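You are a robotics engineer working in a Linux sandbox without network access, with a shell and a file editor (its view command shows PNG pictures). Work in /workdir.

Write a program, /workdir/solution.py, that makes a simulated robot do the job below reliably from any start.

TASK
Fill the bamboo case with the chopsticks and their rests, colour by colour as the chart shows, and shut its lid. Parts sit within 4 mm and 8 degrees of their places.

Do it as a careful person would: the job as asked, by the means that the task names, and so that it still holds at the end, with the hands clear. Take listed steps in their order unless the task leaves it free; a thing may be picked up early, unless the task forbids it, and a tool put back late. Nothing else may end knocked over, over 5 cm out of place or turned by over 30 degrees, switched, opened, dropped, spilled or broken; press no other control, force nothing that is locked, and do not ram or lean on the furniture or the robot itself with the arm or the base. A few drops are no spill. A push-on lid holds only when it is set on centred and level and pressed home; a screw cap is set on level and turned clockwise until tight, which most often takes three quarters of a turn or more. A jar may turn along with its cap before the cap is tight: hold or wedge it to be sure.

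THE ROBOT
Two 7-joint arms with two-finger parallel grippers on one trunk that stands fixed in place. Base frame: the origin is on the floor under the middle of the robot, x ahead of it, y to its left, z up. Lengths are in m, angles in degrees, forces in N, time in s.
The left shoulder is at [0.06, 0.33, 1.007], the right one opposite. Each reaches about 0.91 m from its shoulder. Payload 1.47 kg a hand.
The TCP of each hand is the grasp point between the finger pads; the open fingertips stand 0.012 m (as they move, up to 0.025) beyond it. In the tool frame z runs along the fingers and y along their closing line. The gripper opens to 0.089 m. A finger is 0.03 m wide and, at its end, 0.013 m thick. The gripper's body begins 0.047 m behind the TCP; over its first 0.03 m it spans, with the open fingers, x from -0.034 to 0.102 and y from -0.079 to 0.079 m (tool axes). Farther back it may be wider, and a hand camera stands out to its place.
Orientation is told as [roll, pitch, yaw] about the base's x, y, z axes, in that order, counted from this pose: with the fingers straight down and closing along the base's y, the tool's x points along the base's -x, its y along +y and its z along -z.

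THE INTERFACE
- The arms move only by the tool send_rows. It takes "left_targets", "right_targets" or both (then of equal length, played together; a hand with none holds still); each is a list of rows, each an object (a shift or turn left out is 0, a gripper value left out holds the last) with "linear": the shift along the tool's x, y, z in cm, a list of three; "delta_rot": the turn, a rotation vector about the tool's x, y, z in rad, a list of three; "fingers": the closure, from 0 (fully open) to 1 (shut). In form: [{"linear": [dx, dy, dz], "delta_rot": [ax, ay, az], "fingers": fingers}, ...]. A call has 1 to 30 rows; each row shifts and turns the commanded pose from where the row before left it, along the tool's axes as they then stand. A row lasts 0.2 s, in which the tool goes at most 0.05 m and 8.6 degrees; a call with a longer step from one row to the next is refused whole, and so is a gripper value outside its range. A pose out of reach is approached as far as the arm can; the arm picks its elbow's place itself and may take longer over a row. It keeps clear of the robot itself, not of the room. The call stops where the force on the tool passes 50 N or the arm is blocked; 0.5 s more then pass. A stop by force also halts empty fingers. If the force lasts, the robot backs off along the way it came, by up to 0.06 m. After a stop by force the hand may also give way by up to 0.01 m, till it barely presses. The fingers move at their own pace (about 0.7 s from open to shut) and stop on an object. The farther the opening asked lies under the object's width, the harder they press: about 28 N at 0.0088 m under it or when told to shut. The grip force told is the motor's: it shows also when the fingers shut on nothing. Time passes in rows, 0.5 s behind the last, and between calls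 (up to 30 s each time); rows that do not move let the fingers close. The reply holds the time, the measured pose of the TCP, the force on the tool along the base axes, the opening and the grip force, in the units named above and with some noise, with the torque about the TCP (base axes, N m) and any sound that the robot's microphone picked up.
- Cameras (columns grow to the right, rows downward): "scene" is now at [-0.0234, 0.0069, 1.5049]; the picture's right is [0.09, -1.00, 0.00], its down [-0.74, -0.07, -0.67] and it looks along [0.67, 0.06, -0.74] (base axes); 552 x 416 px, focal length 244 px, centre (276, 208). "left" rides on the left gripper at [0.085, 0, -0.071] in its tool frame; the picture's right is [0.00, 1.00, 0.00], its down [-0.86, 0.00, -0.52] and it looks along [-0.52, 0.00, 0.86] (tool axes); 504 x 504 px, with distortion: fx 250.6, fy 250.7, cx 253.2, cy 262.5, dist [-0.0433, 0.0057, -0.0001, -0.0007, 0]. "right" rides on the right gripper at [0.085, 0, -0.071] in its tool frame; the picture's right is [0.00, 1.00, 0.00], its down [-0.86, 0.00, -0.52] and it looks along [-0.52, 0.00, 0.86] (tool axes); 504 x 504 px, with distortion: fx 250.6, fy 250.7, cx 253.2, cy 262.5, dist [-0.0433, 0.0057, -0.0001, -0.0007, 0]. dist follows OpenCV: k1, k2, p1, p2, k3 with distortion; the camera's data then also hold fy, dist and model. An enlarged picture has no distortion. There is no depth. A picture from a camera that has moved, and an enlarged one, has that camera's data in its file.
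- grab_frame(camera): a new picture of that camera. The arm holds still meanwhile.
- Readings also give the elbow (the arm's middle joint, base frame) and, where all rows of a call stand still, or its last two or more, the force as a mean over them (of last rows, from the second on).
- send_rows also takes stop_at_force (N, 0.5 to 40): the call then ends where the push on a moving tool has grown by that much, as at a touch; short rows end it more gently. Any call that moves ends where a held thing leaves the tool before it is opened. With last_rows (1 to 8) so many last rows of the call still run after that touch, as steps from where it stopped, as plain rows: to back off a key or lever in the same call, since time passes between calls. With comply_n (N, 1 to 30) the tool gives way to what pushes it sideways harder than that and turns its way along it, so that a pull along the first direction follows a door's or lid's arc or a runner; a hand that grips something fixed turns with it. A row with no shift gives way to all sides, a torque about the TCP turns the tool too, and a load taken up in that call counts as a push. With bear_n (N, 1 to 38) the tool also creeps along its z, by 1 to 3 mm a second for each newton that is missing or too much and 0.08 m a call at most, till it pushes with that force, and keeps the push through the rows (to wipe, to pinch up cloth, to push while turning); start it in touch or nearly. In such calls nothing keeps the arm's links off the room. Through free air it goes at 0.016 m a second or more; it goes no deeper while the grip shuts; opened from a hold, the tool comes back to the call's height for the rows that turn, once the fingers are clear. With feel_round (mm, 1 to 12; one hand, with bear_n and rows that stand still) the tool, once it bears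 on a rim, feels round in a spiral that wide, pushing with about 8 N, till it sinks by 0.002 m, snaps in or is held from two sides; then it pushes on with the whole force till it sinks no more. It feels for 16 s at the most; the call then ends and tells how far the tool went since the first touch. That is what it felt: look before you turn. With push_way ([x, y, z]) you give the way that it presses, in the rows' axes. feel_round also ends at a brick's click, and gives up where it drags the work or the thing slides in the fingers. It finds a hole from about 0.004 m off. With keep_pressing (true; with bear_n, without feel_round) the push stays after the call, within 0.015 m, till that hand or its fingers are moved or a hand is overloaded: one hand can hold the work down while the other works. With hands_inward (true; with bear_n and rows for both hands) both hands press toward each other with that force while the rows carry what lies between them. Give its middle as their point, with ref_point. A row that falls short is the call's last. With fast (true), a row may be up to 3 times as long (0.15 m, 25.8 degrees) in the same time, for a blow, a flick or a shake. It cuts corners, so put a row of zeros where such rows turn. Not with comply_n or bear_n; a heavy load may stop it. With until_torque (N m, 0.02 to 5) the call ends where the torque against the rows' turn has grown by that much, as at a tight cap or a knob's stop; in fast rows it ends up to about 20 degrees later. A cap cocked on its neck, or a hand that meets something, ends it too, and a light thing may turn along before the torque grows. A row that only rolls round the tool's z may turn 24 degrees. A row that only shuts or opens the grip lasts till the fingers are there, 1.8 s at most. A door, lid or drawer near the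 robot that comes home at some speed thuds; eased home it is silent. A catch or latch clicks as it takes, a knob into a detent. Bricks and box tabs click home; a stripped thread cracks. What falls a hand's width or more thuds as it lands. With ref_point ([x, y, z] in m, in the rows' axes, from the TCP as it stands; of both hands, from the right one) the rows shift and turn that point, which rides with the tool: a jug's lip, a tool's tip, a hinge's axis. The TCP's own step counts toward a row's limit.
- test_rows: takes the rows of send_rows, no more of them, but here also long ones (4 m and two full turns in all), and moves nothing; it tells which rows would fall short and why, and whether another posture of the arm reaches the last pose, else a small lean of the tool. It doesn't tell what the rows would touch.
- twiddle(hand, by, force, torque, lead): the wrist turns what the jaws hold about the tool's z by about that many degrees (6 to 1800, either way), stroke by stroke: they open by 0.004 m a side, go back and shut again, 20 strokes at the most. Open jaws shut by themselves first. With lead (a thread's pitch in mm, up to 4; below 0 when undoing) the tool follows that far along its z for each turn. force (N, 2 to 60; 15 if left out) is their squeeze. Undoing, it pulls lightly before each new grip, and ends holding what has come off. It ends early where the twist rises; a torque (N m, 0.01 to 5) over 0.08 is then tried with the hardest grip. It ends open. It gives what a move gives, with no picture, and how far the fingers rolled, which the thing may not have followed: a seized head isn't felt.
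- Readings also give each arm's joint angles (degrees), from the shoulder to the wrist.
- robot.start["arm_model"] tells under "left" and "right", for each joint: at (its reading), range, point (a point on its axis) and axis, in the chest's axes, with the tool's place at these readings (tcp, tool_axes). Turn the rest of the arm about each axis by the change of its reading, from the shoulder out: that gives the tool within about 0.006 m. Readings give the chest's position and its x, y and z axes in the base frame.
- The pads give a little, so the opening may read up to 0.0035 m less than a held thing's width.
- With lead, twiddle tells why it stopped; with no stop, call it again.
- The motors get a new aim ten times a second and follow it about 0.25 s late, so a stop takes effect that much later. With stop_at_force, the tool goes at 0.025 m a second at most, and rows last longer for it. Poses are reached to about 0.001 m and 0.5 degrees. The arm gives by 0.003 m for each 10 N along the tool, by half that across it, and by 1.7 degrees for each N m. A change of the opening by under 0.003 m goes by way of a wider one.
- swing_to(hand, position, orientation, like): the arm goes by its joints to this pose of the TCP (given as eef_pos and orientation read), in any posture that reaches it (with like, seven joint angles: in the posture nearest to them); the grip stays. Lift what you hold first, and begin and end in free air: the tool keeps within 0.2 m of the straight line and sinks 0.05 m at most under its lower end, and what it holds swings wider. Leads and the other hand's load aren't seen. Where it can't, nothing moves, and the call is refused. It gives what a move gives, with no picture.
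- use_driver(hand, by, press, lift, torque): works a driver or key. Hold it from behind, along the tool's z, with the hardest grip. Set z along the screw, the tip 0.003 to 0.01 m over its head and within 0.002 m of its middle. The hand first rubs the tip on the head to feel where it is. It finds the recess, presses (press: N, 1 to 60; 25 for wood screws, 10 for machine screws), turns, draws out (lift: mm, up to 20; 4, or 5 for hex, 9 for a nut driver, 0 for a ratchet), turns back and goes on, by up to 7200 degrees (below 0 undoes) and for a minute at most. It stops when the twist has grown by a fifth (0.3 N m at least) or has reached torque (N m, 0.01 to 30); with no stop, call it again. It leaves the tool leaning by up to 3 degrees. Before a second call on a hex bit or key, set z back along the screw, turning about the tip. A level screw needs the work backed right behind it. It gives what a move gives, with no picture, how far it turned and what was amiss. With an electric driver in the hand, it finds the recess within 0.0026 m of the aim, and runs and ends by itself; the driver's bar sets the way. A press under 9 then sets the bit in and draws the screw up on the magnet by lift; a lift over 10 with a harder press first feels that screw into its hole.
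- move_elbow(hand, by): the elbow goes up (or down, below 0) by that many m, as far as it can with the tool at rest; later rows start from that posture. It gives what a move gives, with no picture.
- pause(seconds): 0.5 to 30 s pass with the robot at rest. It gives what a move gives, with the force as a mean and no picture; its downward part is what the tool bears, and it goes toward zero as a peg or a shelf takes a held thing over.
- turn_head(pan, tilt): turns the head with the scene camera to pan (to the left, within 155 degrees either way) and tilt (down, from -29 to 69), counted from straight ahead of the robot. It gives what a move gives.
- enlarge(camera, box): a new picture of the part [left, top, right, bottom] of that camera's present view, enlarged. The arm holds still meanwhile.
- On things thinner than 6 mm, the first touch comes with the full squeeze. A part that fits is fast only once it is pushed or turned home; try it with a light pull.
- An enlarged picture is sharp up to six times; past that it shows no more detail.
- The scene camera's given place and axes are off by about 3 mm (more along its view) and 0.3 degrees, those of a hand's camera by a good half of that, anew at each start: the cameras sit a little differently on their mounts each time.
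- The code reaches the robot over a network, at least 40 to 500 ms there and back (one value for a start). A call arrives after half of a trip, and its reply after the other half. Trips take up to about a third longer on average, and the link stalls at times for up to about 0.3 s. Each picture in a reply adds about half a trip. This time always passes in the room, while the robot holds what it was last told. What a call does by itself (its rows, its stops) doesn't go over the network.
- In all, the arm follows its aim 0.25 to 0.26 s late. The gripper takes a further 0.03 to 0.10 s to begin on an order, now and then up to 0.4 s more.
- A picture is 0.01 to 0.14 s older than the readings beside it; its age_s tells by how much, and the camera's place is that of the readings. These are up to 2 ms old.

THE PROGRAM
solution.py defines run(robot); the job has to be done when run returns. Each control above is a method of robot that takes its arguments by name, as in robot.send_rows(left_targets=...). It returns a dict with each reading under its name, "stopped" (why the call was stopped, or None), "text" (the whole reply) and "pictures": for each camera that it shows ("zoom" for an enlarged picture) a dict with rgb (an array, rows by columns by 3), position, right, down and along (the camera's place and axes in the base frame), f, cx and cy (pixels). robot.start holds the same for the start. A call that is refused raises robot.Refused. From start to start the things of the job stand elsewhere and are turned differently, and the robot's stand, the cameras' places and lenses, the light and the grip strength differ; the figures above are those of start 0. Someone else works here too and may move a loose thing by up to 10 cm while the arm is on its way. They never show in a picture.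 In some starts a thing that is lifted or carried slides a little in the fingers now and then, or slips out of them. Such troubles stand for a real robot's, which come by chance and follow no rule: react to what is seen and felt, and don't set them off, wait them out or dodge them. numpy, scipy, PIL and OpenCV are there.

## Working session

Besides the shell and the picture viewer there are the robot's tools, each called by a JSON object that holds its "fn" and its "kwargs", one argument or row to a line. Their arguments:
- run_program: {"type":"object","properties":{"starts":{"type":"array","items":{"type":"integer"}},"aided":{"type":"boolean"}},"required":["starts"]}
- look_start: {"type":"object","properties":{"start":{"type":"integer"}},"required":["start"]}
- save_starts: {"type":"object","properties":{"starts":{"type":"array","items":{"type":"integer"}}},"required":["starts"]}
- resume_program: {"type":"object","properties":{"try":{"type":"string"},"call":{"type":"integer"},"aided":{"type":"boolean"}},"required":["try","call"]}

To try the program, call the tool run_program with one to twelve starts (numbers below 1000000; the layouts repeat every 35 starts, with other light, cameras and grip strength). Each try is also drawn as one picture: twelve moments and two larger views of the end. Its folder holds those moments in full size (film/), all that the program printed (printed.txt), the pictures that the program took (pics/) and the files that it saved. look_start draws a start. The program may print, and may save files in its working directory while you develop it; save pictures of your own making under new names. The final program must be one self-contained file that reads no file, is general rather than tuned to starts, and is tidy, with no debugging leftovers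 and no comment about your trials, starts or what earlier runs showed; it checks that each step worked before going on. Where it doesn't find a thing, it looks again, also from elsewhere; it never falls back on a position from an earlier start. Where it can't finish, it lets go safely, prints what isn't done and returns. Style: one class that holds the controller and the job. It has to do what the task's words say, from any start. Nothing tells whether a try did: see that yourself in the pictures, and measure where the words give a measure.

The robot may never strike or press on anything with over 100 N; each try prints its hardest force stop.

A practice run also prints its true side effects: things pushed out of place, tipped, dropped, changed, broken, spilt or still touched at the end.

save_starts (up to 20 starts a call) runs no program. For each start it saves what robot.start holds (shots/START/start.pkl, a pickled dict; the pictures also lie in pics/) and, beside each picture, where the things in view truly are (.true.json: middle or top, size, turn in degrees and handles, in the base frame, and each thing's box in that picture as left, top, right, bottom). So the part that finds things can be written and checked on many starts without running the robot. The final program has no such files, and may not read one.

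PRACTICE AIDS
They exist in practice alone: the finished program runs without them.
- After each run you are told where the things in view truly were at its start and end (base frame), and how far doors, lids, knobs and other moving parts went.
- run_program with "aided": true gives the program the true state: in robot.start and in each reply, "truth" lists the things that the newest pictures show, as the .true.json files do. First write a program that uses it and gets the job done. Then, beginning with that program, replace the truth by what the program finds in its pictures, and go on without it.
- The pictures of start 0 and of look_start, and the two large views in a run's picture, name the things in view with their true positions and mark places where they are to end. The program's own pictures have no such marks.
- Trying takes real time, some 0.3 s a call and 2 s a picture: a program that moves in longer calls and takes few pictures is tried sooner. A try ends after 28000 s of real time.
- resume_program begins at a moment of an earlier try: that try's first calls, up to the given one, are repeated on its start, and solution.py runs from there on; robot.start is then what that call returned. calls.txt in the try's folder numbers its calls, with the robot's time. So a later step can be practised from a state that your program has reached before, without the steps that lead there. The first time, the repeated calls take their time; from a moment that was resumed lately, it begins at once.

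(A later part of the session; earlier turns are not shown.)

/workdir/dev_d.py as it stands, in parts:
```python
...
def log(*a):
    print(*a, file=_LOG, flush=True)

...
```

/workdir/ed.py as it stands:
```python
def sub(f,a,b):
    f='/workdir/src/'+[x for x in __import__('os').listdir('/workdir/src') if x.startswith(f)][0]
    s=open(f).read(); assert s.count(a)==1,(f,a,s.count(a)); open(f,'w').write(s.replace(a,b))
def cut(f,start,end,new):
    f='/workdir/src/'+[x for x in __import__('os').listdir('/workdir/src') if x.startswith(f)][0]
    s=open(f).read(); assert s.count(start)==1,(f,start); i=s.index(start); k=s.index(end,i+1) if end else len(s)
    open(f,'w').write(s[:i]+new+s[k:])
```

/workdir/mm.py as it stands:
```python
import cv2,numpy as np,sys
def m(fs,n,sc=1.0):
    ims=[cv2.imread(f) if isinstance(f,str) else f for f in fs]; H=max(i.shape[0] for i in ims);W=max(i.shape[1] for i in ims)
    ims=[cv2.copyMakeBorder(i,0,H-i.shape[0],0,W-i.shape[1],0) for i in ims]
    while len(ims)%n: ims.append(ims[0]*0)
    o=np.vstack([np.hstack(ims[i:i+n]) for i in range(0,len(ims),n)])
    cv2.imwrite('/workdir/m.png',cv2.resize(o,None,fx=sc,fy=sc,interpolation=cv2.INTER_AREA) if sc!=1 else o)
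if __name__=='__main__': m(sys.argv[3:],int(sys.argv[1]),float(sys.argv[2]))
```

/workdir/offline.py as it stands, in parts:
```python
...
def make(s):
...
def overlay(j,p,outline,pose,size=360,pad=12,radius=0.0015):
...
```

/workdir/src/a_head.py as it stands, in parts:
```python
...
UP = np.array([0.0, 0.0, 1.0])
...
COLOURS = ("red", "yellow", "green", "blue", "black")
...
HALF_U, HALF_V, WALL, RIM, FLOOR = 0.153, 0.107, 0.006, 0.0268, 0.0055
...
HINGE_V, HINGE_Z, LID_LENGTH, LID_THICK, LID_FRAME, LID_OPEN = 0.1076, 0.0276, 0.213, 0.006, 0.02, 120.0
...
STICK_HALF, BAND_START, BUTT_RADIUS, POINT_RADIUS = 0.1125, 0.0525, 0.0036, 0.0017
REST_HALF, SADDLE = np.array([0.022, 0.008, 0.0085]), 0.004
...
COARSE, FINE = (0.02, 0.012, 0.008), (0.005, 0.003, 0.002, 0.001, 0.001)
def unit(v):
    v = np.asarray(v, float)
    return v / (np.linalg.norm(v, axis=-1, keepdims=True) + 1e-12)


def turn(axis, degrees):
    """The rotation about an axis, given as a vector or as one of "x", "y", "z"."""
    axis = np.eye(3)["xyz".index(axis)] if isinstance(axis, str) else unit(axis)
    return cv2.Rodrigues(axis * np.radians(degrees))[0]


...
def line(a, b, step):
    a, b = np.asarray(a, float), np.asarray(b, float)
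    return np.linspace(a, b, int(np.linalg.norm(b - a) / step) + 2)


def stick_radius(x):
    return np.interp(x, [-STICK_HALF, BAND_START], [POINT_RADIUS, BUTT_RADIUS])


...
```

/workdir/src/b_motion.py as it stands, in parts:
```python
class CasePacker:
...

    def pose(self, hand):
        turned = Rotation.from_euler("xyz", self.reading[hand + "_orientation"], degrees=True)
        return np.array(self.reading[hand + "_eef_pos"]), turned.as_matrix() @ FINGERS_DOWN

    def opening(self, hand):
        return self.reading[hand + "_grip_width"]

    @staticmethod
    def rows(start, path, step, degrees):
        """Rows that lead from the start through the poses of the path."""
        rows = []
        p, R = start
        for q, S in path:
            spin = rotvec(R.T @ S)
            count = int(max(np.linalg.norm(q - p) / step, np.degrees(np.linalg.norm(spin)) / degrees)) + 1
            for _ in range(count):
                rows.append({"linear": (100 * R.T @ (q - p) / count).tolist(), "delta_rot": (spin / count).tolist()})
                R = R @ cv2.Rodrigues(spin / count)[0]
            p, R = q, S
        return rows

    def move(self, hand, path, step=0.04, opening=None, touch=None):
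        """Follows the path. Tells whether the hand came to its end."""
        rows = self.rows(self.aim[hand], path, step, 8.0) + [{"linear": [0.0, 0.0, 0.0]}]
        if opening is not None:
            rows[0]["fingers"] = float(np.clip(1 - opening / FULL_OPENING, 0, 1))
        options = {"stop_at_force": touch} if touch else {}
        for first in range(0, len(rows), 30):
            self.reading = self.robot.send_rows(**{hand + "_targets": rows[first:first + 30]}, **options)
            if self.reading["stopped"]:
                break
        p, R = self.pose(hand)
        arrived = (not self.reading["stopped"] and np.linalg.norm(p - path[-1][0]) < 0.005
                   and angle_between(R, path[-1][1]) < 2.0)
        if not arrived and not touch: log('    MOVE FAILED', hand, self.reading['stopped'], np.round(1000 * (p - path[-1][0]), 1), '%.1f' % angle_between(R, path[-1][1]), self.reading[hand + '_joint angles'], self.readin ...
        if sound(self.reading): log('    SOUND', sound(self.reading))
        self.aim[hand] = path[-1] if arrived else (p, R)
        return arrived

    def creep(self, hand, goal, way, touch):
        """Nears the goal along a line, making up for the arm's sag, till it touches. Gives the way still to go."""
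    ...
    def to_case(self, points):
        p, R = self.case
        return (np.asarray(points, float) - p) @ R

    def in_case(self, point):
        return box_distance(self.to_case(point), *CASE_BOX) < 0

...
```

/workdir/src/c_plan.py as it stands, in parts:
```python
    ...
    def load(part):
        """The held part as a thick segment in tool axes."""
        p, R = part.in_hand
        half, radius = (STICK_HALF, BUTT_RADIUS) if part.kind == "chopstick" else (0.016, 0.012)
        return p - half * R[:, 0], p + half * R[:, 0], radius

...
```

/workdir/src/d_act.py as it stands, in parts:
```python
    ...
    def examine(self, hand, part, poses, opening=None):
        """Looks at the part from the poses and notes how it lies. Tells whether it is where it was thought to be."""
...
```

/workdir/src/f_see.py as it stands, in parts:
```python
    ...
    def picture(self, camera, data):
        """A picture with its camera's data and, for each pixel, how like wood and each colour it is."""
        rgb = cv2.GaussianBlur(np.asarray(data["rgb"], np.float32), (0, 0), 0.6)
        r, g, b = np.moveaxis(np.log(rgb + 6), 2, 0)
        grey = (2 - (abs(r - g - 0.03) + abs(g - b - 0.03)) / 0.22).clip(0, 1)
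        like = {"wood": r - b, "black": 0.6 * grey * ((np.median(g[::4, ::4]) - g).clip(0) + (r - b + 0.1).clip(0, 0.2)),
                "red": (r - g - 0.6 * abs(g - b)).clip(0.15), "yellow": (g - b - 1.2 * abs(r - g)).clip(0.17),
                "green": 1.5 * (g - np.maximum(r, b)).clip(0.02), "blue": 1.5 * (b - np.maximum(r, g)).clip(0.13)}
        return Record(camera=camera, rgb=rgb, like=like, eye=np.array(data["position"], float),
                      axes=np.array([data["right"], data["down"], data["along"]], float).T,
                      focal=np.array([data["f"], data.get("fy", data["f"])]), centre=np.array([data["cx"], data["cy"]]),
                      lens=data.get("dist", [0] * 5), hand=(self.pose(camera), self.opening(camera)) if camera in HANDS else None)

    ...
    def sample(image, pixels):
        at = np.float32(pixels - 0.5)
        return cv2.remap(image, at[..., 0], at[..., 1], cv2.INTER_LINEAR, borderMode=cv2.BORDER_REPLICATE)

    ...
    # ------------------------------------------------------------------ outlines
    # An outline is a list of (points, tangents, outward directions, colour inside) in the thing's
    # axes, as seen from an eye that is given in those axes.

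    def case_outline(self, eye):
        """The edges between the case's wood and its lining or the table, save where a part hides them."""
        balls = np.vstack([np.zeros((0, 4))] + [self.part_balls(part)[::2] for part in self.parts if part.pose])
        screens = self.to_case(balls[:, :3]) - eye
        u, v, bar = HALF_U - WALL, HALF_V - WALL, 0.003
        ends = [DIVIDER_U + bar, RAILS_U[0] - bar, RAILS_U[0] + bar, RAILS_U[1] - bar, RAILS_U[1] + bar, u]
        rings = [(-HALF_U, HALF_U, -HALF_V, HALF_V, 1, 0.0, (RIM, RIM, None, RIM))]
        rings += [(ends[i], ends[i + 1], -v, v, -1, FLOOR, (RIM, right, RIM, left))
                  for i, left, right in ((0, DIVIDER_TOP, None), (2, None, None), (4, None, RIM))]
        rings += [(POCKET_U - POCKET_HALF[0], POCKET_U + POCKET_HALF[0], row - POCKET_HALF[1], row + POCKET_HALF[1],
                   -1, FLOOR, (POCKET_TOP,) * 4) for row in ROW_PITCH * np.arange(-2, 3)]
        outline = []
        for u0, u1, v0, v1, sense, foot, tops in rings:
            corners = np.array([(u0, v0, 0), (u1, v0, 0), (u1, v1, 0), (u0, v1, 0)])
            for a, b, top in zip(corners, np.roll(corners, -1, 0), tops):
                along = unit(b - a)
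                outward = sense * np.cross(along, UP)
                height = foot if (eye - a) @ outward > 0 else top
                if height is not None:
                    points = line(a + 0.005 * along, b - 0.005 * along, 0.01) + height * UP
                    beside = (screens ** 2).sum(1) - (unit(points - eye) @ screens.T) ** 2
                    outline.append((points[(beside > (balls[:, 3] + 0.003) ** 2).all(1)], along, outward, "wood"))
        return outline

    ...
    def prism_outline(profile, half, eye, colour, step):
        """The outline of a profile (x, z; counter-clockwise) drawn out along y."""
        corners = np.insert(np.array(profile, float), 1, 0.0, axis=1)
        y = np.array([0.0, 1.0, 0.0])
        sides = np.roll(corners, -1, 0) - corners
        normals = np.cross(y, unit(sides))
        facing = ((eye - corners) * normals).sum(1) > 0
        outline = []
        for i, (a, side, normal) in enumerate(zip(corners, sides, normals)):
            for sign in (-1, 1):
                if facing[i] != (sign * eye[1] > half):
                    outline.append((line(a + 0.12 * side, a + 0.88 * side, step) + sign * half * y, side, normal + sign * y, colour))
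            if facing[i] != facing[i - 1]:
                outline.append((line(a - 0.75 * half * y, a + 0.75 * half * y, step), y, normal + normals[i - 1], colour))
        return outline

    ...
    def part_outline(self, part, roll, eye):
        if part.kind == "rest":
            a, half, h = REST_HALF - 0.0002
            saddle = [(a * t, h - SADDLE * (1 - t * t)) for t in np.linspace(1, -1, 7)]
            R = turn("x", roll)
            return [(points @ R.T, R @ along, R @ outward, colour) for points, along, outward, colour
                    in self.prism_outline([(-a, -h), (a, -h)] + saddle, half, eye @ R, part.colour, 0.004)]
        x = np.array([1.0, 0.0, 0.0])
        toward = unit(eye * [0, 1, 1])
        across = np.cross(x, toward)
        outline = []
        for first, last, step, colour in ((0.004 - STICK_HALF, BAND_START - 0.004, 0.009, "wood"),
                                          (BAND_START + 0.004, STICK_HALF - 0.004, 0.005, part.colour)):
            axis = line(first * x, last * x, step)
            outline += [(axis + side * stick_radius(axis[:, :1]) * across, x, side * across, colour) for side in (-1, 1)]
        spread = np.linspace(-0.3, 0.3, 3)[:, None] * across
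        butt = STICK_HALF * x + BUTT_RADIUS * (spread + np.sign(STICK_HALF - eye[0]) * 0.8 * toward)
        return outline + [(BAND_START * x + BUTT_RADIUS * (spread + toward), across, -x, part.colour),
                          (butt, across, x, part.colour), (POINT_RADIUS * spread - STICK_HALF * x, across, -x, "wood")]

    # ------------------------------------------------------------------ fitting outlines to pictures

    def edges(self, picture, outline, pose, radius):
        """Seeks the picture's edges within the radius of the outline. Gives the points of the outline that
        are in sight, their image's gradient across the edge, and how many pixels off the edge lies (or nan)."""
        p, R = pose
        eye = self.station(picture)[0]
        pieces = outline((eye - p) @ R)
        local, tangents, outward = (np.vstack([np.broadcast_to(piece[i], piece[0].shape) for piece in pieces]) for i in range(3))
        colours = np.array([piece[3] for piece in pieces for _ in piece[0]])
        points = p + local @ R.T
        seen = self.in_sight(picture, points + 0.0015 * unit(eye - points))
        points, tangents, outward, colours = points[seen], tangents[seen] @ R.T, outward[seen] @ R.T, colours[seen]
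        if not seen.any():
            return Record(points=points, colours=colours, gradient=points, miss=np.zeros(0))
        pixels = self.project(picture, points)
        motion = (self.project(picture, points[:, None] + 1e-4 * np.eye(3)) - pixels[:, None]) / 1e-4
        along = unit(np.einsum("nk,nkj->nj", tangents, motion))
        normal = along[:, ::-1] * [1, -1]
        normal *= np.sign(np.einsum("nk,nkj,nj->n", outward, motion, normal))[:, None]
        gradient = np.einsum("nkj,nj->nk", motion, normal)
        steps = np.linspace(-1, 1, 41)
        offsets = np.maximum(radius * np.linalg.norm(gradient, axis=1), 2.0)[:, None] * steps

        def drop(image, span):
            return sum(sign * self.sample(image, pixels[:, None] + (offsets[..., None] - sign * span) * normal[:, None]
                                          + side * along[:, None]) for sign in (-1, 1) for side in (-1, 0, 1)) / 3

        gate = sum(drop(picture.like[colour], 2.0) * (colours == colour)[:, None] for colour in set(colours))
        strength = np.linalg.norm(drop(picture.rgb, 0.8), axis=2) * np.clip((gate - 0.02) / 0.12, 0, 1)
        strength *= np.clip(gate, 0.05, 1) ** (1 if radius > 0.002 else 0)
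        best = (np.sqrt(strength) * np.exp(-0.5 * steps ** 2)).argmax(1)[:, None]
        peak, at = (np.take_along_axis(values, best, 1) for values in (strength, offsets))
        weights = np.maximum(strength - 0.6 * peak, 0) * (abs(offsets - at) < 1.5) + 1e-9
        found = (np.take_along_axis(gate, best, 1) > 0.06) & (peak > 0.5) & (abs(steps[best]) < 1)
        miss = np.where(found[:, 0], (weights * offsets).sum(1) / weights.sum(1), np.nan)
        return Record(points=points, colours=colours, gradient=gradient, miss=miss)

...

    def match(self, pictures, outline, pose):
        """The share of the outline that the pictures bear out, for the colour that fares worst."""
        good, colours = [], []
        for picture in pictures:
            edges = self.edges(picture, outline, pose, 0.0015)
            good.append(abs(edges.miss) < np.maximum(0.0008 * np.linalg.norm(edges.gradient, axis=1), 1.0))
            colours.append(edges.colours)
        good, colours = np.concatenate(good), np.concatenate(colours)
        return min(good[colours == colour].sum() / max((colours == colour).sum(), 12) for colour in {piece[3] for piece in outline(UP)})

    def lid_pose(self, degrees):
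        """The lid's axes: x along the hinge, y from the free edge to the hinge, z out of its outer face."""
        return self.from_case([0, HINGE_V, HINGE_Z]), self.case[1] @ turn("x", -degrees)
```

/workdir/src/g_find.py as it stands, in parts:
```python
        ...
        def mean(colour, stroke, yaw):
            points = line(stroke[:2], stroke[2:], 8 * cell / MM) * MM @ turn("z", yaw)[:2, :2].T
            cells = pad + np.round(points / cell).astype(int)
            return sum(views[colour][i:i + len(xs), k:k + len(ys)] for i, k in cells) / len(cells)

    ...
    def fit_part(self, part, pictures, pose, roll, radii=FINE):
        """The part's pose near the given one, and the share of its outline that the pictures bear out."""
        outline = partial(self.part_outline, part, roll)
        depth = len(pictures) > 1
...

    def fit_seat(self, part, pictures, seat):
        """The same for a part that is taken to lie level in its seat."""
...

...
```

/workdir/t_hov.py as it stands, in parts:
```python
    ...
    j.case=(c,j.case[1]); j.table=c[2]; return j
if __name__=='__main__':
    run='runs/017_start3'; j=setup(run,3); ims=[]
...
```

```bash
cd /workdir && cat > replay.py <<'E'
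from offline import *
import mm,re
_C={}
def frames(run):
    if run not in _C:
        D=[];f=open(f'/workdir/runs/{run}/dump.pkl','rb')
        while True:
            try: D.append(pickle.load(f))
            except EOFError: break
        fs=[x[:-4] for x in sorted(glob.glob(f'/workdir/runs/{run}/pics/*_[lr]*.png')) if '/000_' not in x]
        k=0
        for d in D:
            while k<len(fs) and np.linalg.norm(np.array(json.load(open(fs[k]+'.json'))['position'])-d['eye'])>3e-4: k+=1
            d['file']=fs[k] if k<len(fs) else None; k+=1
        _C[run]=D
    return _C[run]
def state(run,n):
    d=frames(run)[n]; j=make(int(run.split('start')[1])); j.case,j.table,j.mounts,j.lid_angle=d['case'],d['table'],dict(d['mounts']),d['lid']; j.home=j.case[0]
    j.parts=[Record(number=i,kind=k,colour=c,pose=p,roll=r,in_hand=h,mirages=[],failures=Counter()) for i,(k,c,p,r,h) in enumerate(d['parts'])]
    return j
def shot(j,run,n):
    d=frames(run)[n]; x=json.load(open(d['file']+'.json')); x['rgb']=cv2.imread(d['file']+'.png')[:,:,::-1]
    p=j.picture(d['camera'],x); p.hand=d['hand']; return p
def true_pose(run,n,kind,colour,near):
    name=colour+(' chopstick' if kind=='chopstick' else ' chopstick rest')
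    c=[t for t in frames(run)[n]['things'] if t['name']==name]
    return min(c,key=lambda t:np.linalg.norm(np.array(t['centre'])-near)) if c else None
E
cat > t1.py <<'E'
from replay import *
run='018_start1015'; n=61; j=state(run,n); P=[shot(j,run,n),shot(j,run,n-1)]
print([t for t in frames(run)[n]['things'] if 'case' in t['name']])
part=[p for p in j.parts if p.colour=='green' and p.kind=='chopstick' and j.in_case(p.pose[0])][0]
seat=j.seat(j.slots[6]); o=partial(j.part_outline,part,0)
r=j.fit_part(part,P,part.pose,0,(0.007,)+FINE); s=j.fit_seat(part,P,seat)
print(r.share,s.share)
mm.m([overlay(j,p,o,x.pose,620) for p in P for x in (r,s)],2)
E
python t1.py
```

```text
[{'name': 'bamboo case', 'centre': [0.703, 0.061, 0.753], 'size': [0.306, 0.214, 0.027], 'yaw': -87.0, 'tilt': 0, 'foot_top_z': [0.74, 0.767]}]
0.7681159420289855 0.6923076923076923
```

View /workdir/m.png

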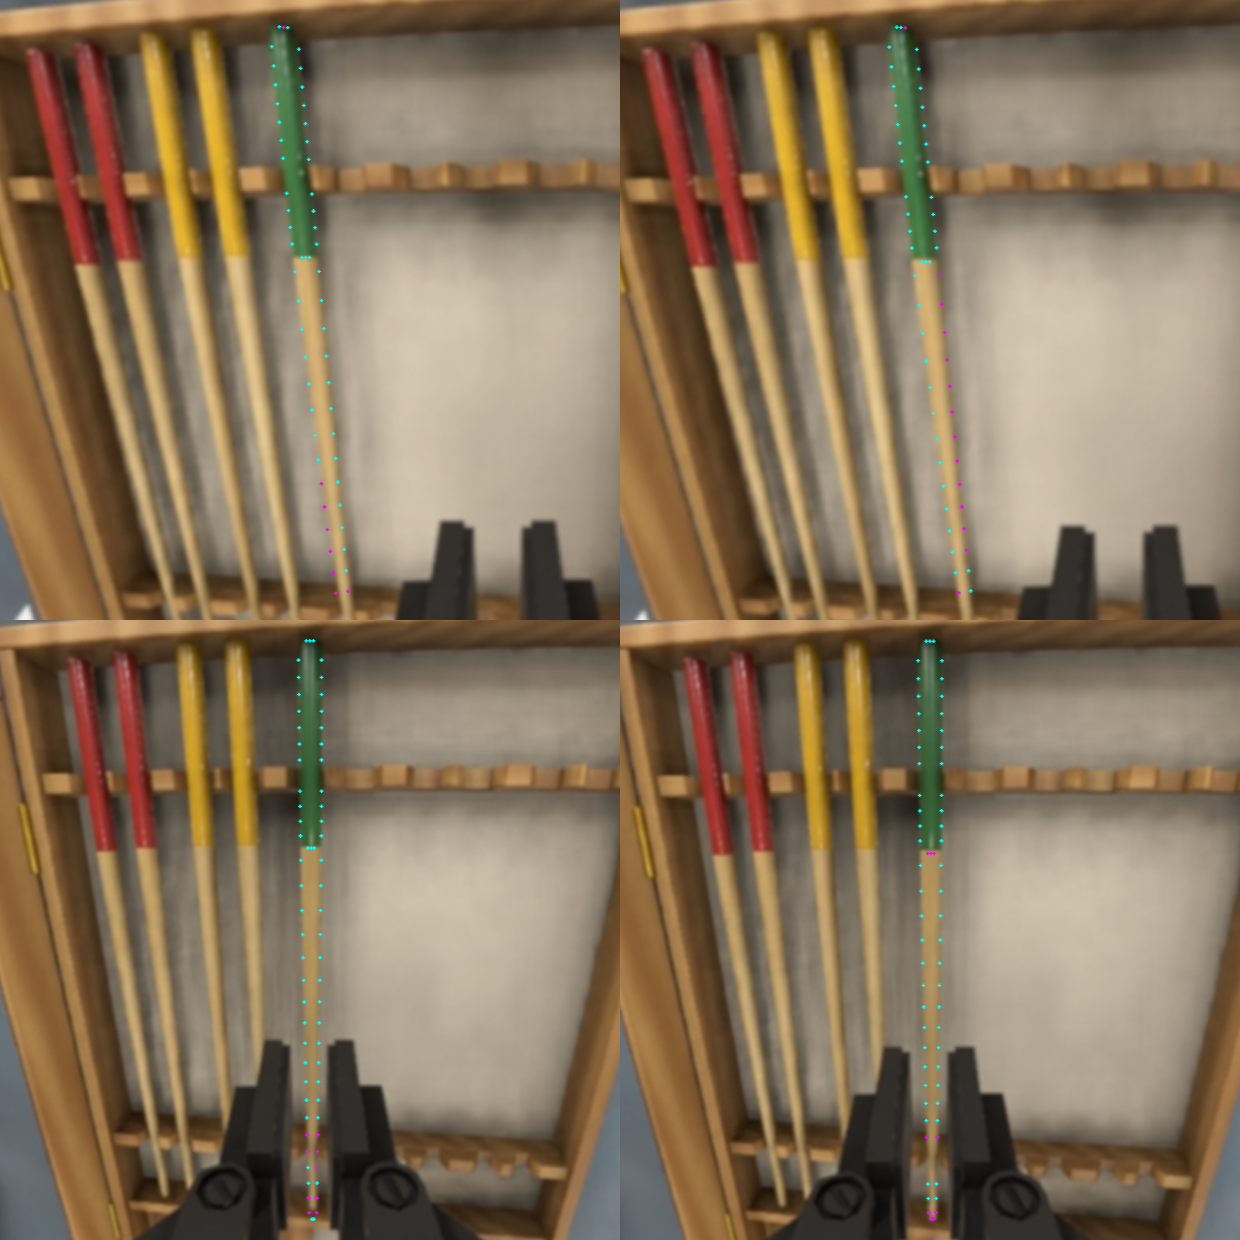

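```bash
cd /workdir && cat > t_ex.py <<'E'
# replays all examine() fits of a run and scores them against the truth
from replay import *
def events(run):
    L=open(f'/workdir/runs/{run}/log.txt').read().split('\n'); out=[]; ids=[]
    for l in L:
        if l.startswith('      #'): ids.append(int(l.strip()[1:]))
        elif l.startswith('    examine') and len(ids)>=2: out.append((ids[-1],ids[-2],l.split()[1],l.split()[2],'seat' in prev)); ids=[]
        elif not l.startswith(('    case','    seat','    parked','    swung','    MOVE')): ids=[]
        prev=l
    return out
def cases(runs,kind):
    for run in runs:
        for n,m,colour,k,incase in events(run):
            if k!=kind: continue
            j=state(run,n); P=[shot(j,run,n),shot(j,run,m)]
            c=[p for p in j.parts if p.kind==k and p.colour==colour and p.pose]
            if not c: continue
            part=min(c,key=lambda p:np.linalg.norm(p.pose[0]-P[0].hand[0][0])+np.linalg.norm(p.pose[0]-P[1].hand[0][0])-(0.03 if j.in_case(p.pose[0]) and abs(p.pose[0]-min((j.seat(s)[0] for s in j.slots),key=lambda q:np.linalg.norm(q-p.pose[0]))).max()>1e-6 else 0))
            t=true_pose(run,n,k,colour,part.pose[0])
            if t and np.linalg.norm(np.array(t['centre'])-part.pose[0])<0.008: yield run,n,j,P,part,t,incase
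if __name__=='__main__':
    kind=sys.argv[1]; runs=[r.split('/')[-1] for r in sorted(glob.glob(f'/workdir/runs/{sys.argv[2]}_start*'))]
    rows=[]
    for run,n,j,P,part,t,incase in cases(runs,kind):
        r=j.fit_part(part,P,part.pose,0,(0.007,)+FINE); p,R=r.pose
        top=t['foot_top_z'][1]; high=top>(0.7645 if kind=='chopstick' else 0.7635)
        c=np.array(t['centre'])
        if not high: c[2]=0.758 if kind=='chopstick' else (0.754 if top>0.76 else 0.7485)
        e=1000*(p-c); e[2]+=1000*(0.74-j.table)
        rows.append((int(run.split('start')[1]),n,incase,high,r.share,*e,np.degrees(np.arcsin(-R[2,0])),*R[:2,0],*(1000*j.to_case(p)-[0,0,0]),COLOURS.index(part.colour)))
    A=np.array(rows,float); 
    for s in set(A[:,0]): k=A[:,0]==s; A[k,5:7]-=np.median(A[k,5:7],0)
    al=A[:,5]*A[:,9]+A[:,6]*A[:,10]; ac=-A[:,5]*A[:,10]+A[:,6]*A[:,9]
    X=np.column_stack([A[:,4],al,ac,A[:,7],A[:,8]])
    for name,k in (('out',(A[:,2]==0)&(A[:,3]==0)),('in ',(A[:,2]==1)&(A[:,3]==0)),('high',A[:,3]==1)):
        if k.any(): print(name,k.sum(),'share,al,ac,z,pitch mean',X[k].mean(0),'sd',X[k].std(0),'min',X[k].min(0),'max',X[k].max(0))
    bad=(A[:,3]==0)&((abs(X[:,1:4]).max(1)>2.2)|(abs(X[:,4])>1.1))
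    for a,x in zip(A[bad],X[bad]): print(a[[0,1,2,-1]].astype(int),x)
E
python t_ex.py chopstick 018 | head -3
python - <<'E'
from ed import *
sub('f','''    # An outline is a list of (points, tangents, outward directions, colour inside) in the thing's
    # axes, as seen from an eye that is given in those axes.
''','''    # An outline is a list of (points, tangents, outward directions, colour inside, half width) in the
    # thing's axes, as seen from an eye that is given in those axes. An edge has no width, a thin shaft has.
''')
sub('f','''along, outward, "wood"))''','''along, outward, "wood", 0.0))''')
sub('f','side, normal + sign * y, colour))','side, normal + sign * y, colour, 0.0))')
sub('f','y, normal + normals[i - 1], colour))','y, normal + normals[i - 1], colour, 0.0))')
sub('f','''R @ outward, colour) for points, along, outward, colour
''','''R @ outward, *rest) for points, along, outward, *rest
''')
cut('f','''        outline = []
        for first, last, step, colour''','''    # ------------------------------------------------------------------ fitting''','''        shaft = line((0.004 - STICK_HALF) * x, (BAND_START - 0.004) * x, 0.005)
        band = line((BAND_START + 0.004) * x, (STICK_HALF - 0.004) * x, 0.005)
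        spread = np.linspace(-0.3, 0.3, 3)[:, None] * across
        butt = STICK_HALF * x + BUTT_RADIUS * (spread + np.sign(STICK_HALF - eye[0]) * 0.8 * toward)
        return [(band + side * BUTT_RADIUS * across, x, side * across, part.colour, 0.0) for side in (-1, 1)] + [
            (shaft, x, across, "wood", stick_radius(shaft[:, :1])), (butt, across, x, part.colour, 0.0),
            (BAND_START * x + BUTT_RADIUS * (spread + toward), across, -x, part.colour, 0.0),
            (POINT_RADIUS * spread - STICK_HALF * x, across, -x, "wood", 0.0)]

''')
sub('f','''        local, tangents, outward = (np.vstack([np.broadcast_to(piece[i], piece[0].shape) for piece in pieces]) for i in range(3))''',
'''        local, tangents, outward, half = (np.vstack([np.broadcast_to(piece[i], piece[0].shape) for piece in pieces]) for i in (0, 1, 2, 4))''')
cut('f','''        offsets = np.maximum(radius''','''        best = (np.sqrt''','''        scale = np.linalg.norm(gradient, axis=1, keepdims=True)
        offsets, half = np.maximum(radius * scale, 2.0) * steps, half[seen, :1] * scale

        def drop(image, span, shift=0.0):
            return sum(sign * self.sample(image, pixels[:, None] + (offsets + shift - sign * span)[..., None] * normal[:, None]
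                                          + side * along[:, None]) for sign in (-1, 1) for side in (-1, 0, 1)) / 3

        gate = sum(drop(picture.like[colour], 2.0) * (colours == colour)[:, None] for colour in set(colours))
        strength = np.linalg.norm(drop(picture.rgb, 0.8), axis=2) * np.clip((gate - 0.02) / 0.12, 0, 1)
        strength *= np.clip(gate, 0.05, 1) ** (1 if radius > 0.002 else 0)
        if half.any():
            ridge = (drop(picture.like["wood"], 1.5, half) - drop(picture.like["wood"], 1.5, -half)).clip(0) / 2
            gate, strength = np.where(half > 0, ridge, gate), np.where(half > 0, 100 * ridge ** 2 + ridge * 10, strength)
''')
E
python t_ex.py chopstick 018
```

```text
out 74 share,al,ac,z,pitch mean [ 0.89 -0.04  0.09  0.29  0.14] sd [0.07 0.3  0.29 0.59 0.24] min [ 0.64 -1.   -0.6  -1.19 -0.51] max [0.98 0.68 1.01 1.5  1.07]
in  63 share,al,ac,z,pitch mean [ 0.73 -0.08 -0.01  1.27  0.89] sd [0.09 0.55 0.46 1.49 0.8 ] min [ 0.36 -1.11 -1.32 -2.1  -0.64] max [0.95 2.06 1.2  4.47 2.43]
high 22 share,al,ac,z,pitch mean [ 0.76 -0.22  0.12  0.41  2.39] sd [0.09 0.52 0.35 0.73 1.11] min [ 0.57 -1.49 -0.38 -1.19  1.7 ] max [0.89 0.36 0.86 2.05 7.35]
out 74 share,al,ac,z,pitch mean [ 0.92 -0.08  0.    0.36  0.16] sd [0.04 0.33 0.27 0.57 0.18] min [ 0.81 -1.47 -0.51 -1.31 -0.37] max [1.   0.69 0.95 2.18 0.69]
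in  63 share,al,ac,z,pitch mean [ 0.81 -0.08 -0.04  0.31  0.23] sd [0.1  0.52 0.41 1.06 0.63] min [ 0.29 -1.21 -0.99 -1.78 -0.75] max [1.   1.94 0.69 2.99 2.44]
high 22 share,al,ac,z,pitch mean [ 0.81  0.11  0.04 -0.01  2.29] sd [0.1  0.43 0.35 1.12 1.13] min [ 0.48 -1.12 -0.68 -2.1   1.03] max [0.95 0.83 0.68 1.77 7.09]
[1015   61    1    2] [ 0.83 -1.21 -0.84  1.43  1.34]
[1020   37    1    1] [ 0.8  -0.87 -0.35  1.97  1.98]
[1023   27    1    0] [ 0.83  0.24 -0.99  2.99  1.17]
[1023   41    1    1] [0.86 0.28 0.19 2.33 0.03]
[1023   48    1    1] [ 0.93 -0.83 -0.14  2.32  0.39]
[1023   57    1    1] [ 0.79 -0.04 -0.56  1.86  1.81]
[1023  102    1    3] [ 0.83 -0.26 -0.3   1.77  1.66]
[1023  122    1    4] [ 0.74  0.41 -0.55  2.76  2.44]
[1045  110    1    4] [0.77 0.22 0.53 1.87 1.54]
```

```bash
cd /workdir && cat > t2.py <<'E'
from t_ex import *
want=[tuple(a.split(':')) for a in sys.argv[3:]]; ims=[]
for s,k in want:
    for run,n,j,P,part,t,incase in cases([f'{sys.argv[2]}_start{s}'],sys.argv[1]):
        if n==int(k):
            r=j.fit_part(part,P,part.pose,0,(0.007,)+FINE); o=partial(j.part_outline,part,0); print(r.share, 1000*(r.pose[0]-t['centre'])@r.pose[1])
            ims+=[overlay(j,p,o,r.pose,480 if part.kind=='chopstick' else 300) for p in P]; break
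mm.m(ims,4 if len(ims)>6 or sys.argv[1]=='rest' else 2)
E
python t2.py chopstick 018 1023:122 1020:37
```

```text
0.7361111111111112 [-0.02 -1.13  2.32]
0.8 [-1.82 -0.1   1.51]
```

View /workdir/m.png

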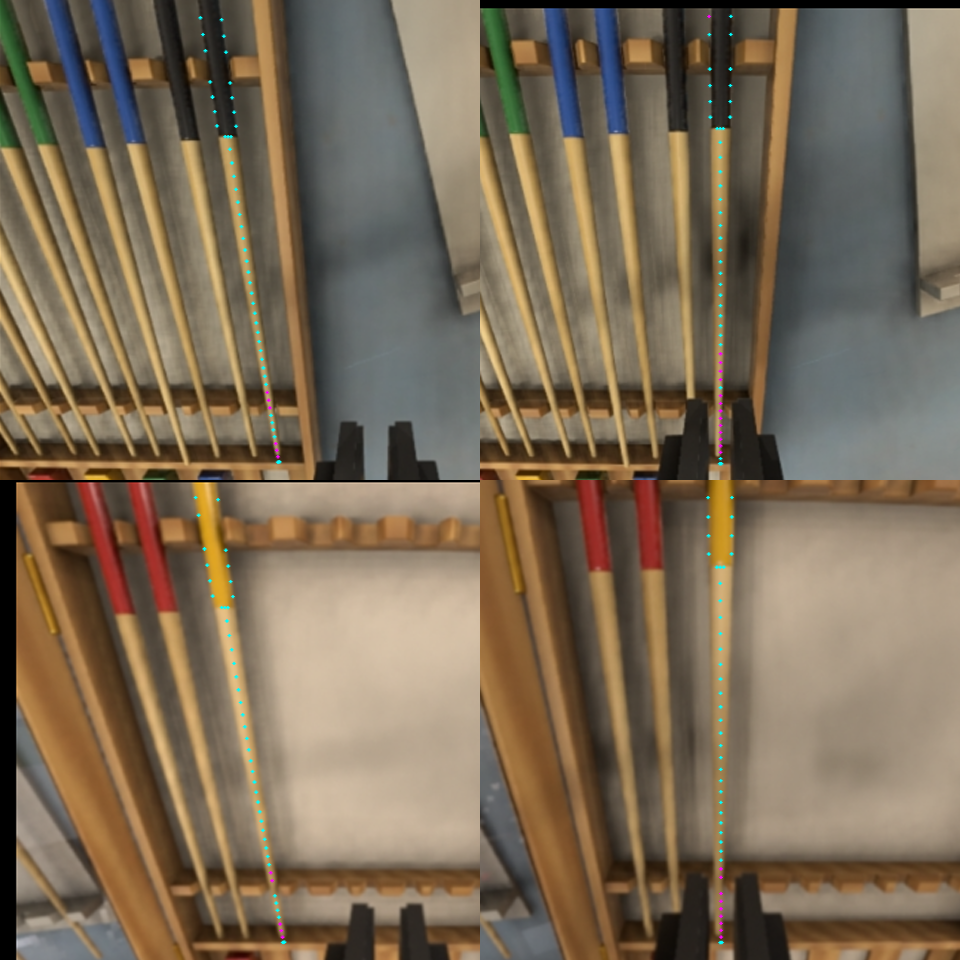

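```bash
cd /workdir && python - <<'E'
from ed import *
sub('f','''across, -x, part.colour, 0.0),
            (POINT_RADIUS * spread - STICK_HALF * x, across, -x, "wood", 0.0)]''','''across, -x, part.colour, 0.0)]''')
E
python t_ex.py chopstick 018; python t_ex.py rest 018
```

```text
out 74 share,al,ac,z,pitch mean [ 0.93 -0.06  0.    0.23  0.03] sd [0.04 0.43 0.33 0.8  0.32] min [ 0.81 -1.47 -0.54 -1.81 -0.87] max [1.   1.2  1.44 3.55 1.51]
in  63 share,al,ac,z,pitch mean [ 0.85 -0.06 -0.01  0.11 -0.05] sd [0.08 0.52 0.38 0.9  0.33] min [ 0.6  -1.02 -0.82 -1.8  -1.39] max [1.   1.93 0.72 2.33 0.6 ]
high 22 share,al,ac,z,pitch mean [ 0.81  0.12  0.02 -0.09  2.22] sd [0.1  0.43 0.36 1.07 1.12] min [ 0.5  -1.14 -0.73 -2.11  1.09] max [0.97 0.82 0.63 1.46 7.09]
[1020   28    0    1] [ 0.94 -0.47  1.44  3.55  1.51]
[1023   27    1    0] [ 0.82  0.22 -0.69  2.33  0.6 ]
[1023   41    1    1] [0.91 0.31 0.22 2.33 0.01]
[1023   48    1    1] [ 0.93 -0.84 -0.11  2.32  0.39]
[1045   28    1    0] [ 0.84 -0.41  0.41 -1.77 -1.39]
out 37 share,al,ac,z,pitch mean [ 0.83  0.16 -0.05 -0.29  0.01] sd [0.16 1.46 0.48 0.44 0.02] min [ 0.33 -5.64 -1.04 -1.16 -0.  ] max [1.   4.88 0.93 0.68 0.1 ]
in  26 share,al,ac,z,pitch mean [ 0.75 -0.36  0.05 -0.43 -0.04] sd [0.13 1.36 0.35 0.39 0.16] min [ 0.5  -6.75 -0.62 -1.03 -0.3 ] max [0.95 0.78 0.64 0.55 0.4 ]
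high 2 share,al,ac,z,pitch mean [ 0.62 -0.06 -0.66 -1.31  0.1 ] sd [0.03 0.12 0.45 0.23 0.1 ] min [ 0.59 -0.18 -1.11 -1.54 -0.  ] max [ 0.65  0.06 -0.21 -1.08  0.2 ]
[1034   52    0    1] [ 0.33  4.88 -0.12 -0.37 -0.  ]
[1034   58    0    1] [ 0.34 -5.64  0.1  -0.66 -0.  ]
[1034  109    1    3] [ 0.59 -6.75  0.44 -0.9  -0.1 ]
```

```bash
cd /workdir && python - <<'E'
from ed import *
cut('f','''        return [(band + side''','''    # ------------------------------------------------------------------ fitting''','''        outline = [(band + side * BUTT_RADIUS * across, x, side * across, part.colour, 0.0) for side in (-1, 1)]
        outline += [(shaft, x, across, "wood", stick_radius(shaft[:, :1])), (butt, across, x, part.colour, 0.0),
                    (BAND_START * x + BUTT_RADIUS * (spread + toward), across, -x, part.colour, 0.0)]
        point_stands_out = part.pose and not self.in_case(part.pose[0])
        return outline + [(POINT_RADIUS * spread - STICK_HALF * x, across, -x, "wood", 0.0)] * bool(point_stands_out)

''')
E
python t2.py rest 018 1034:52 1034:109 1020:67 1045:116 1034:83 1023:85
```

```text
0.33 [ 5.41 -1.45 -0.05]
0.5858585858585859 [-5.35  0.74 -0.07]
0.6547619047619048 [ 1.03 -0.41 -1.48]
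0.5945945945945946 [-0.42 -1.86 -2.04]
0.7236842105263158 [-1.87 -0.85  0.71]
0.9393939393939394 [-0.54 -0.89  0.36]
```

View /workdir/m.png

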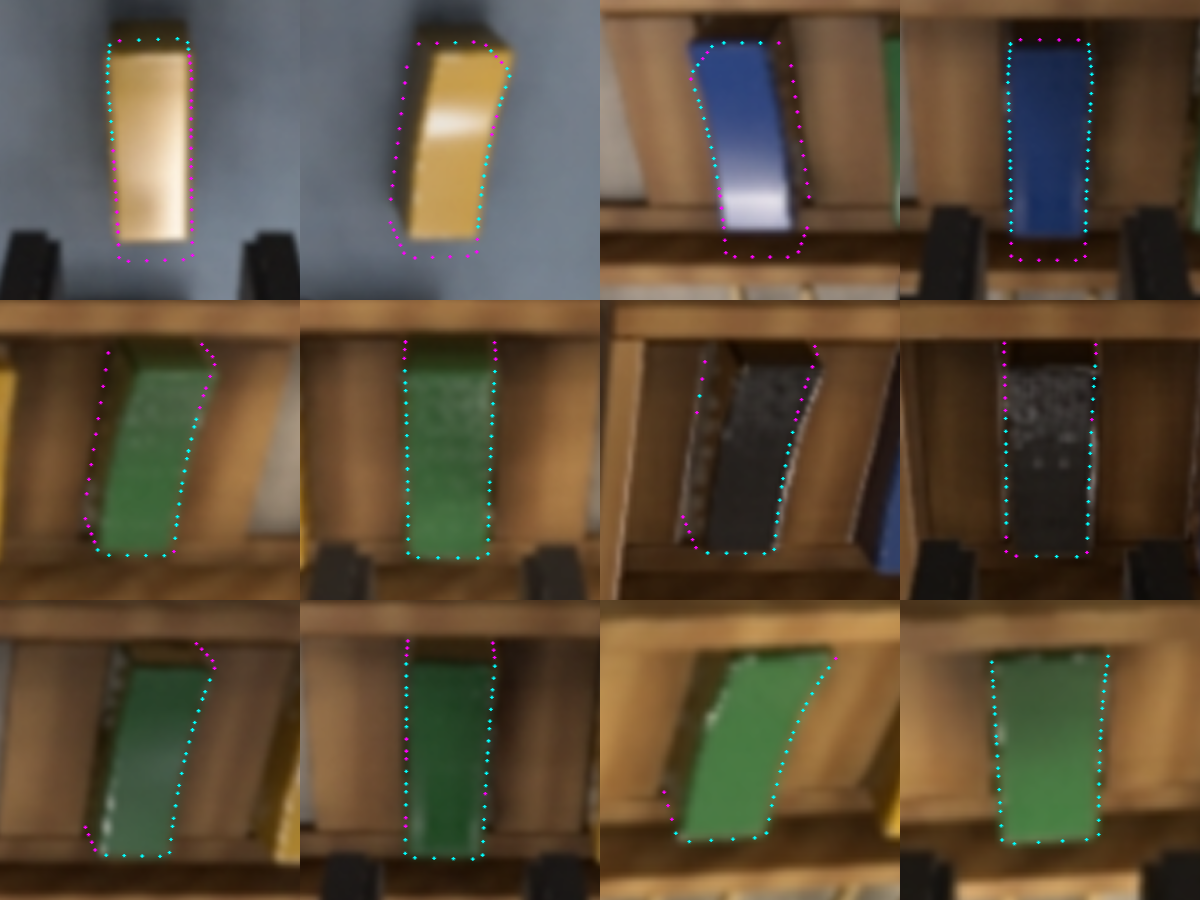

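```bash
cd /workdir && python - <<'E'
from ed import *
cut('f','''    @staticmethod
    def prism_outline''','''        x = np.array([1.0, 0.0, 0.0])
        toward''','''    @staticmethod
    def lid_outline(eye):
        corners = np.array([(-HALF_U, 0, 0), (-HALF_U, -LID_LENGTH, 0), (HALF_U, -LID_LENGTH, 0), (HALF_U, 0, 0)])
        outline = []
        for a, b in zip(corners, corners[1:]):
            outward = np.cross(unit(b - a), UP)
            depth = LID_THICK * (((eye - a) @ outward > 0) != (eye[2] > 0))
            outline.append((line(a + 0.1 * (b - a), b - 0.1 * (b - a), 0.012) + depth * UP, b - a, outward, "wood", 0.0))
        return outline

    @staticmethod
    def rest_outline(colour, roll):
        """The border of the face that looks up: the glaze mirrors too much on the others."""
        a, half, h = REST_HALF - 0.0002
        t = np.linspace(-1, 1, 13)
        rims = [np.column_stack(np.broadcast_arrays(a * t, y, z)) @ turn("x", roll).T
                for y in (-half, half) for z in (-h, h - SADDLE * (1 - t * t))]
        near, far = sorted(sorted(rims, key=lambda rim: -rim[0, 2])[:2], key=lambda rim: rim[0, 1])
        x, y, _ = np.eye(3)
        outline = [(rim[1:-1], rim[2:] - rim[:-2], side * y, colour, 0.0) for rim, side in ((near, -1), (far, 1))]
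        return outline + [(np.linspace(near[i], far[i], 8)[1:-1], y, end * x, colour, 0.0) for i, end in ((0, -1), (-1, 1))]

    def part_outline(self, part, roll, eye):
        if part.kind == "rest":
            return self.rest_outline(part.colour, roll)
''')
sub('f','''        strength = np.linalg.norm(drop(picture.rgb, 0.8), axis=2) * np.clip(''','''        tint, gate = gate, np.maximum(gate, drop(picture.light, 2.0) * (colours != "wood")[:, None])
        strength = np.linalg.norm(drop(picture.rgb, 0.8), axis=2) * np.clip(''')
sub('f','''return Record(camera=camera, rgb=rgb, like=like,''','''return Record(camera=camera, rgb=rgb, like=like, light=0.12 * (r + g + b),''')
sub('f','''gradient=points, miss=np.zeros(0))''','''gradient=points, miss=np.zeros(0), tinted=np.zeros(0, bool))''')
sub('f','''return Record(points=points, colours=colours, gradient=gradient, miss=miss)''','''tinted = (np.take_along_axis(tint, best, 1)[:, 0] > 0.06) | (colours == "wood")
        return Record(points=points, colours=colours, gradient=gradient, miss=miss, tinted=tinted)''')
cut('f','''    def match(''','''    def lid_pose''','''    def match(self, pictures, outline, pose):
        """The share of the outline that the pictures bear out, for the colour that fares worst."""
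        found = [self.edges(picture, outline, pose, 0.0015) for picture in pictures]
        good = np.concatenate([abs(edges.miss) < np.maximum(0.0008 * np.linalg.norm(edges.gradient, axis=1), 1.0) for edges in found])
        colours, tinted = (np.concatenate([getattr(edges, name) for edges in found]) for name in ("colours", "tinted"))
        groups = [colours == colour for colour in {piece[3] for piece in outline(UP)}]
        return min(min(good[group].sum(), 2.5 * (good & tinted)[group].sum()) / max(group.sum(), 12) for group in groups)

''')
E
python t_ex.py rest 018;python t_ex.py chopstick 018; python t2.py rest 018 1034:52 1034:109 1020:67 1045:116 1034:83 1023:85
```

```text
out 37 share,al,ac,z,pitch mean [ 0.9  -0.06 -0.09 -0.05  0.01] sd [0.1  0.6  0.49 0.43 0.02] min [ 0.62 -1.55 -1.38 -1.05 -0.  ] max [1.   1.64 0.83 0.83 0.1 ]
in  26 share,al,ac,z,pitch mean [ 0.91  0.07 -0.   -0.24 -0.04] sd [0.09 0.54 0.36 0.39 0.16] min [ 0.56 -1.09 -0.91 -1.17 -0.3 ] max [1.   1.36 0.94 0.64 0.4 ]
high 2 share,al,ac,z,pitch mean [ 0.74  2.93 -0.32 -1.64  0.1 ] sd [0.01 0.74 0.09 0.34 0.1 ] min [ 0.74  2.19 -0.42 -1.97 -0.  ] max [ 0.75  3.66 -0.23 -1.3   0.2 ]
out 74 share,al,ac,z,pitch mean [ 0.92 -0.07 -0.01  0.33  0.17] sd [0.05 0.33 0.28 0.59 0.22] min [ 0.82 -1.43 -0.51 -1.31 -0.37] max [1.   0.68 0.95 2.18 1.19]
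in  63 share,al,ac,z,pitch mean [ 0.88 -0.1  -0.01  0.14 -0.06] sd [0.07 0.49 0.38 0.88 0.32] min [ 0.6  -1.02 -0.86 -1.79 -1.39] max [1.   1.97 0.71 2.33 0.6 ]
high 22 share,al,ac,z,pitch mean [ 0.82  0.11  0.03 -0.09  2.21] sd [0.09 0.46 0.36 1.06 1.12] min [ 0.57 -1.16 -0.7  -1.88  1.09] max [0.97 1.03 0.68 1.46 7.09]
[1020   18    0    0] [ 0.97  0.4  -0.29 -0.87  1.19]
[1023   27    1    0] [ 0.82  0.19 -0.74  2.33  0.6 ]
[1023   41    1    1] [0.91 0.28 0.18 2.33 0.02]
[1023   48    1    1] [ 0.93 -0.87 -0.15  2.32  0.39]
[1045   28    1    0] [ 0.84 -0.36  0.42 -1.77 -1.39]
0.8823529411764706 [ 0.79 -1.31 -0.19]
0.9558823529411765 [1.47 0.81 0.6 ]
0.75 [ 3.04 -0.17 -1.69]
0.7352941176470589 [ 3.11 -0.82 -2.47]
0.8970588235294118 [-0.77 -0.41  0.36]
0.9117647058823529 [-1.24 -0.86  0.73]
```

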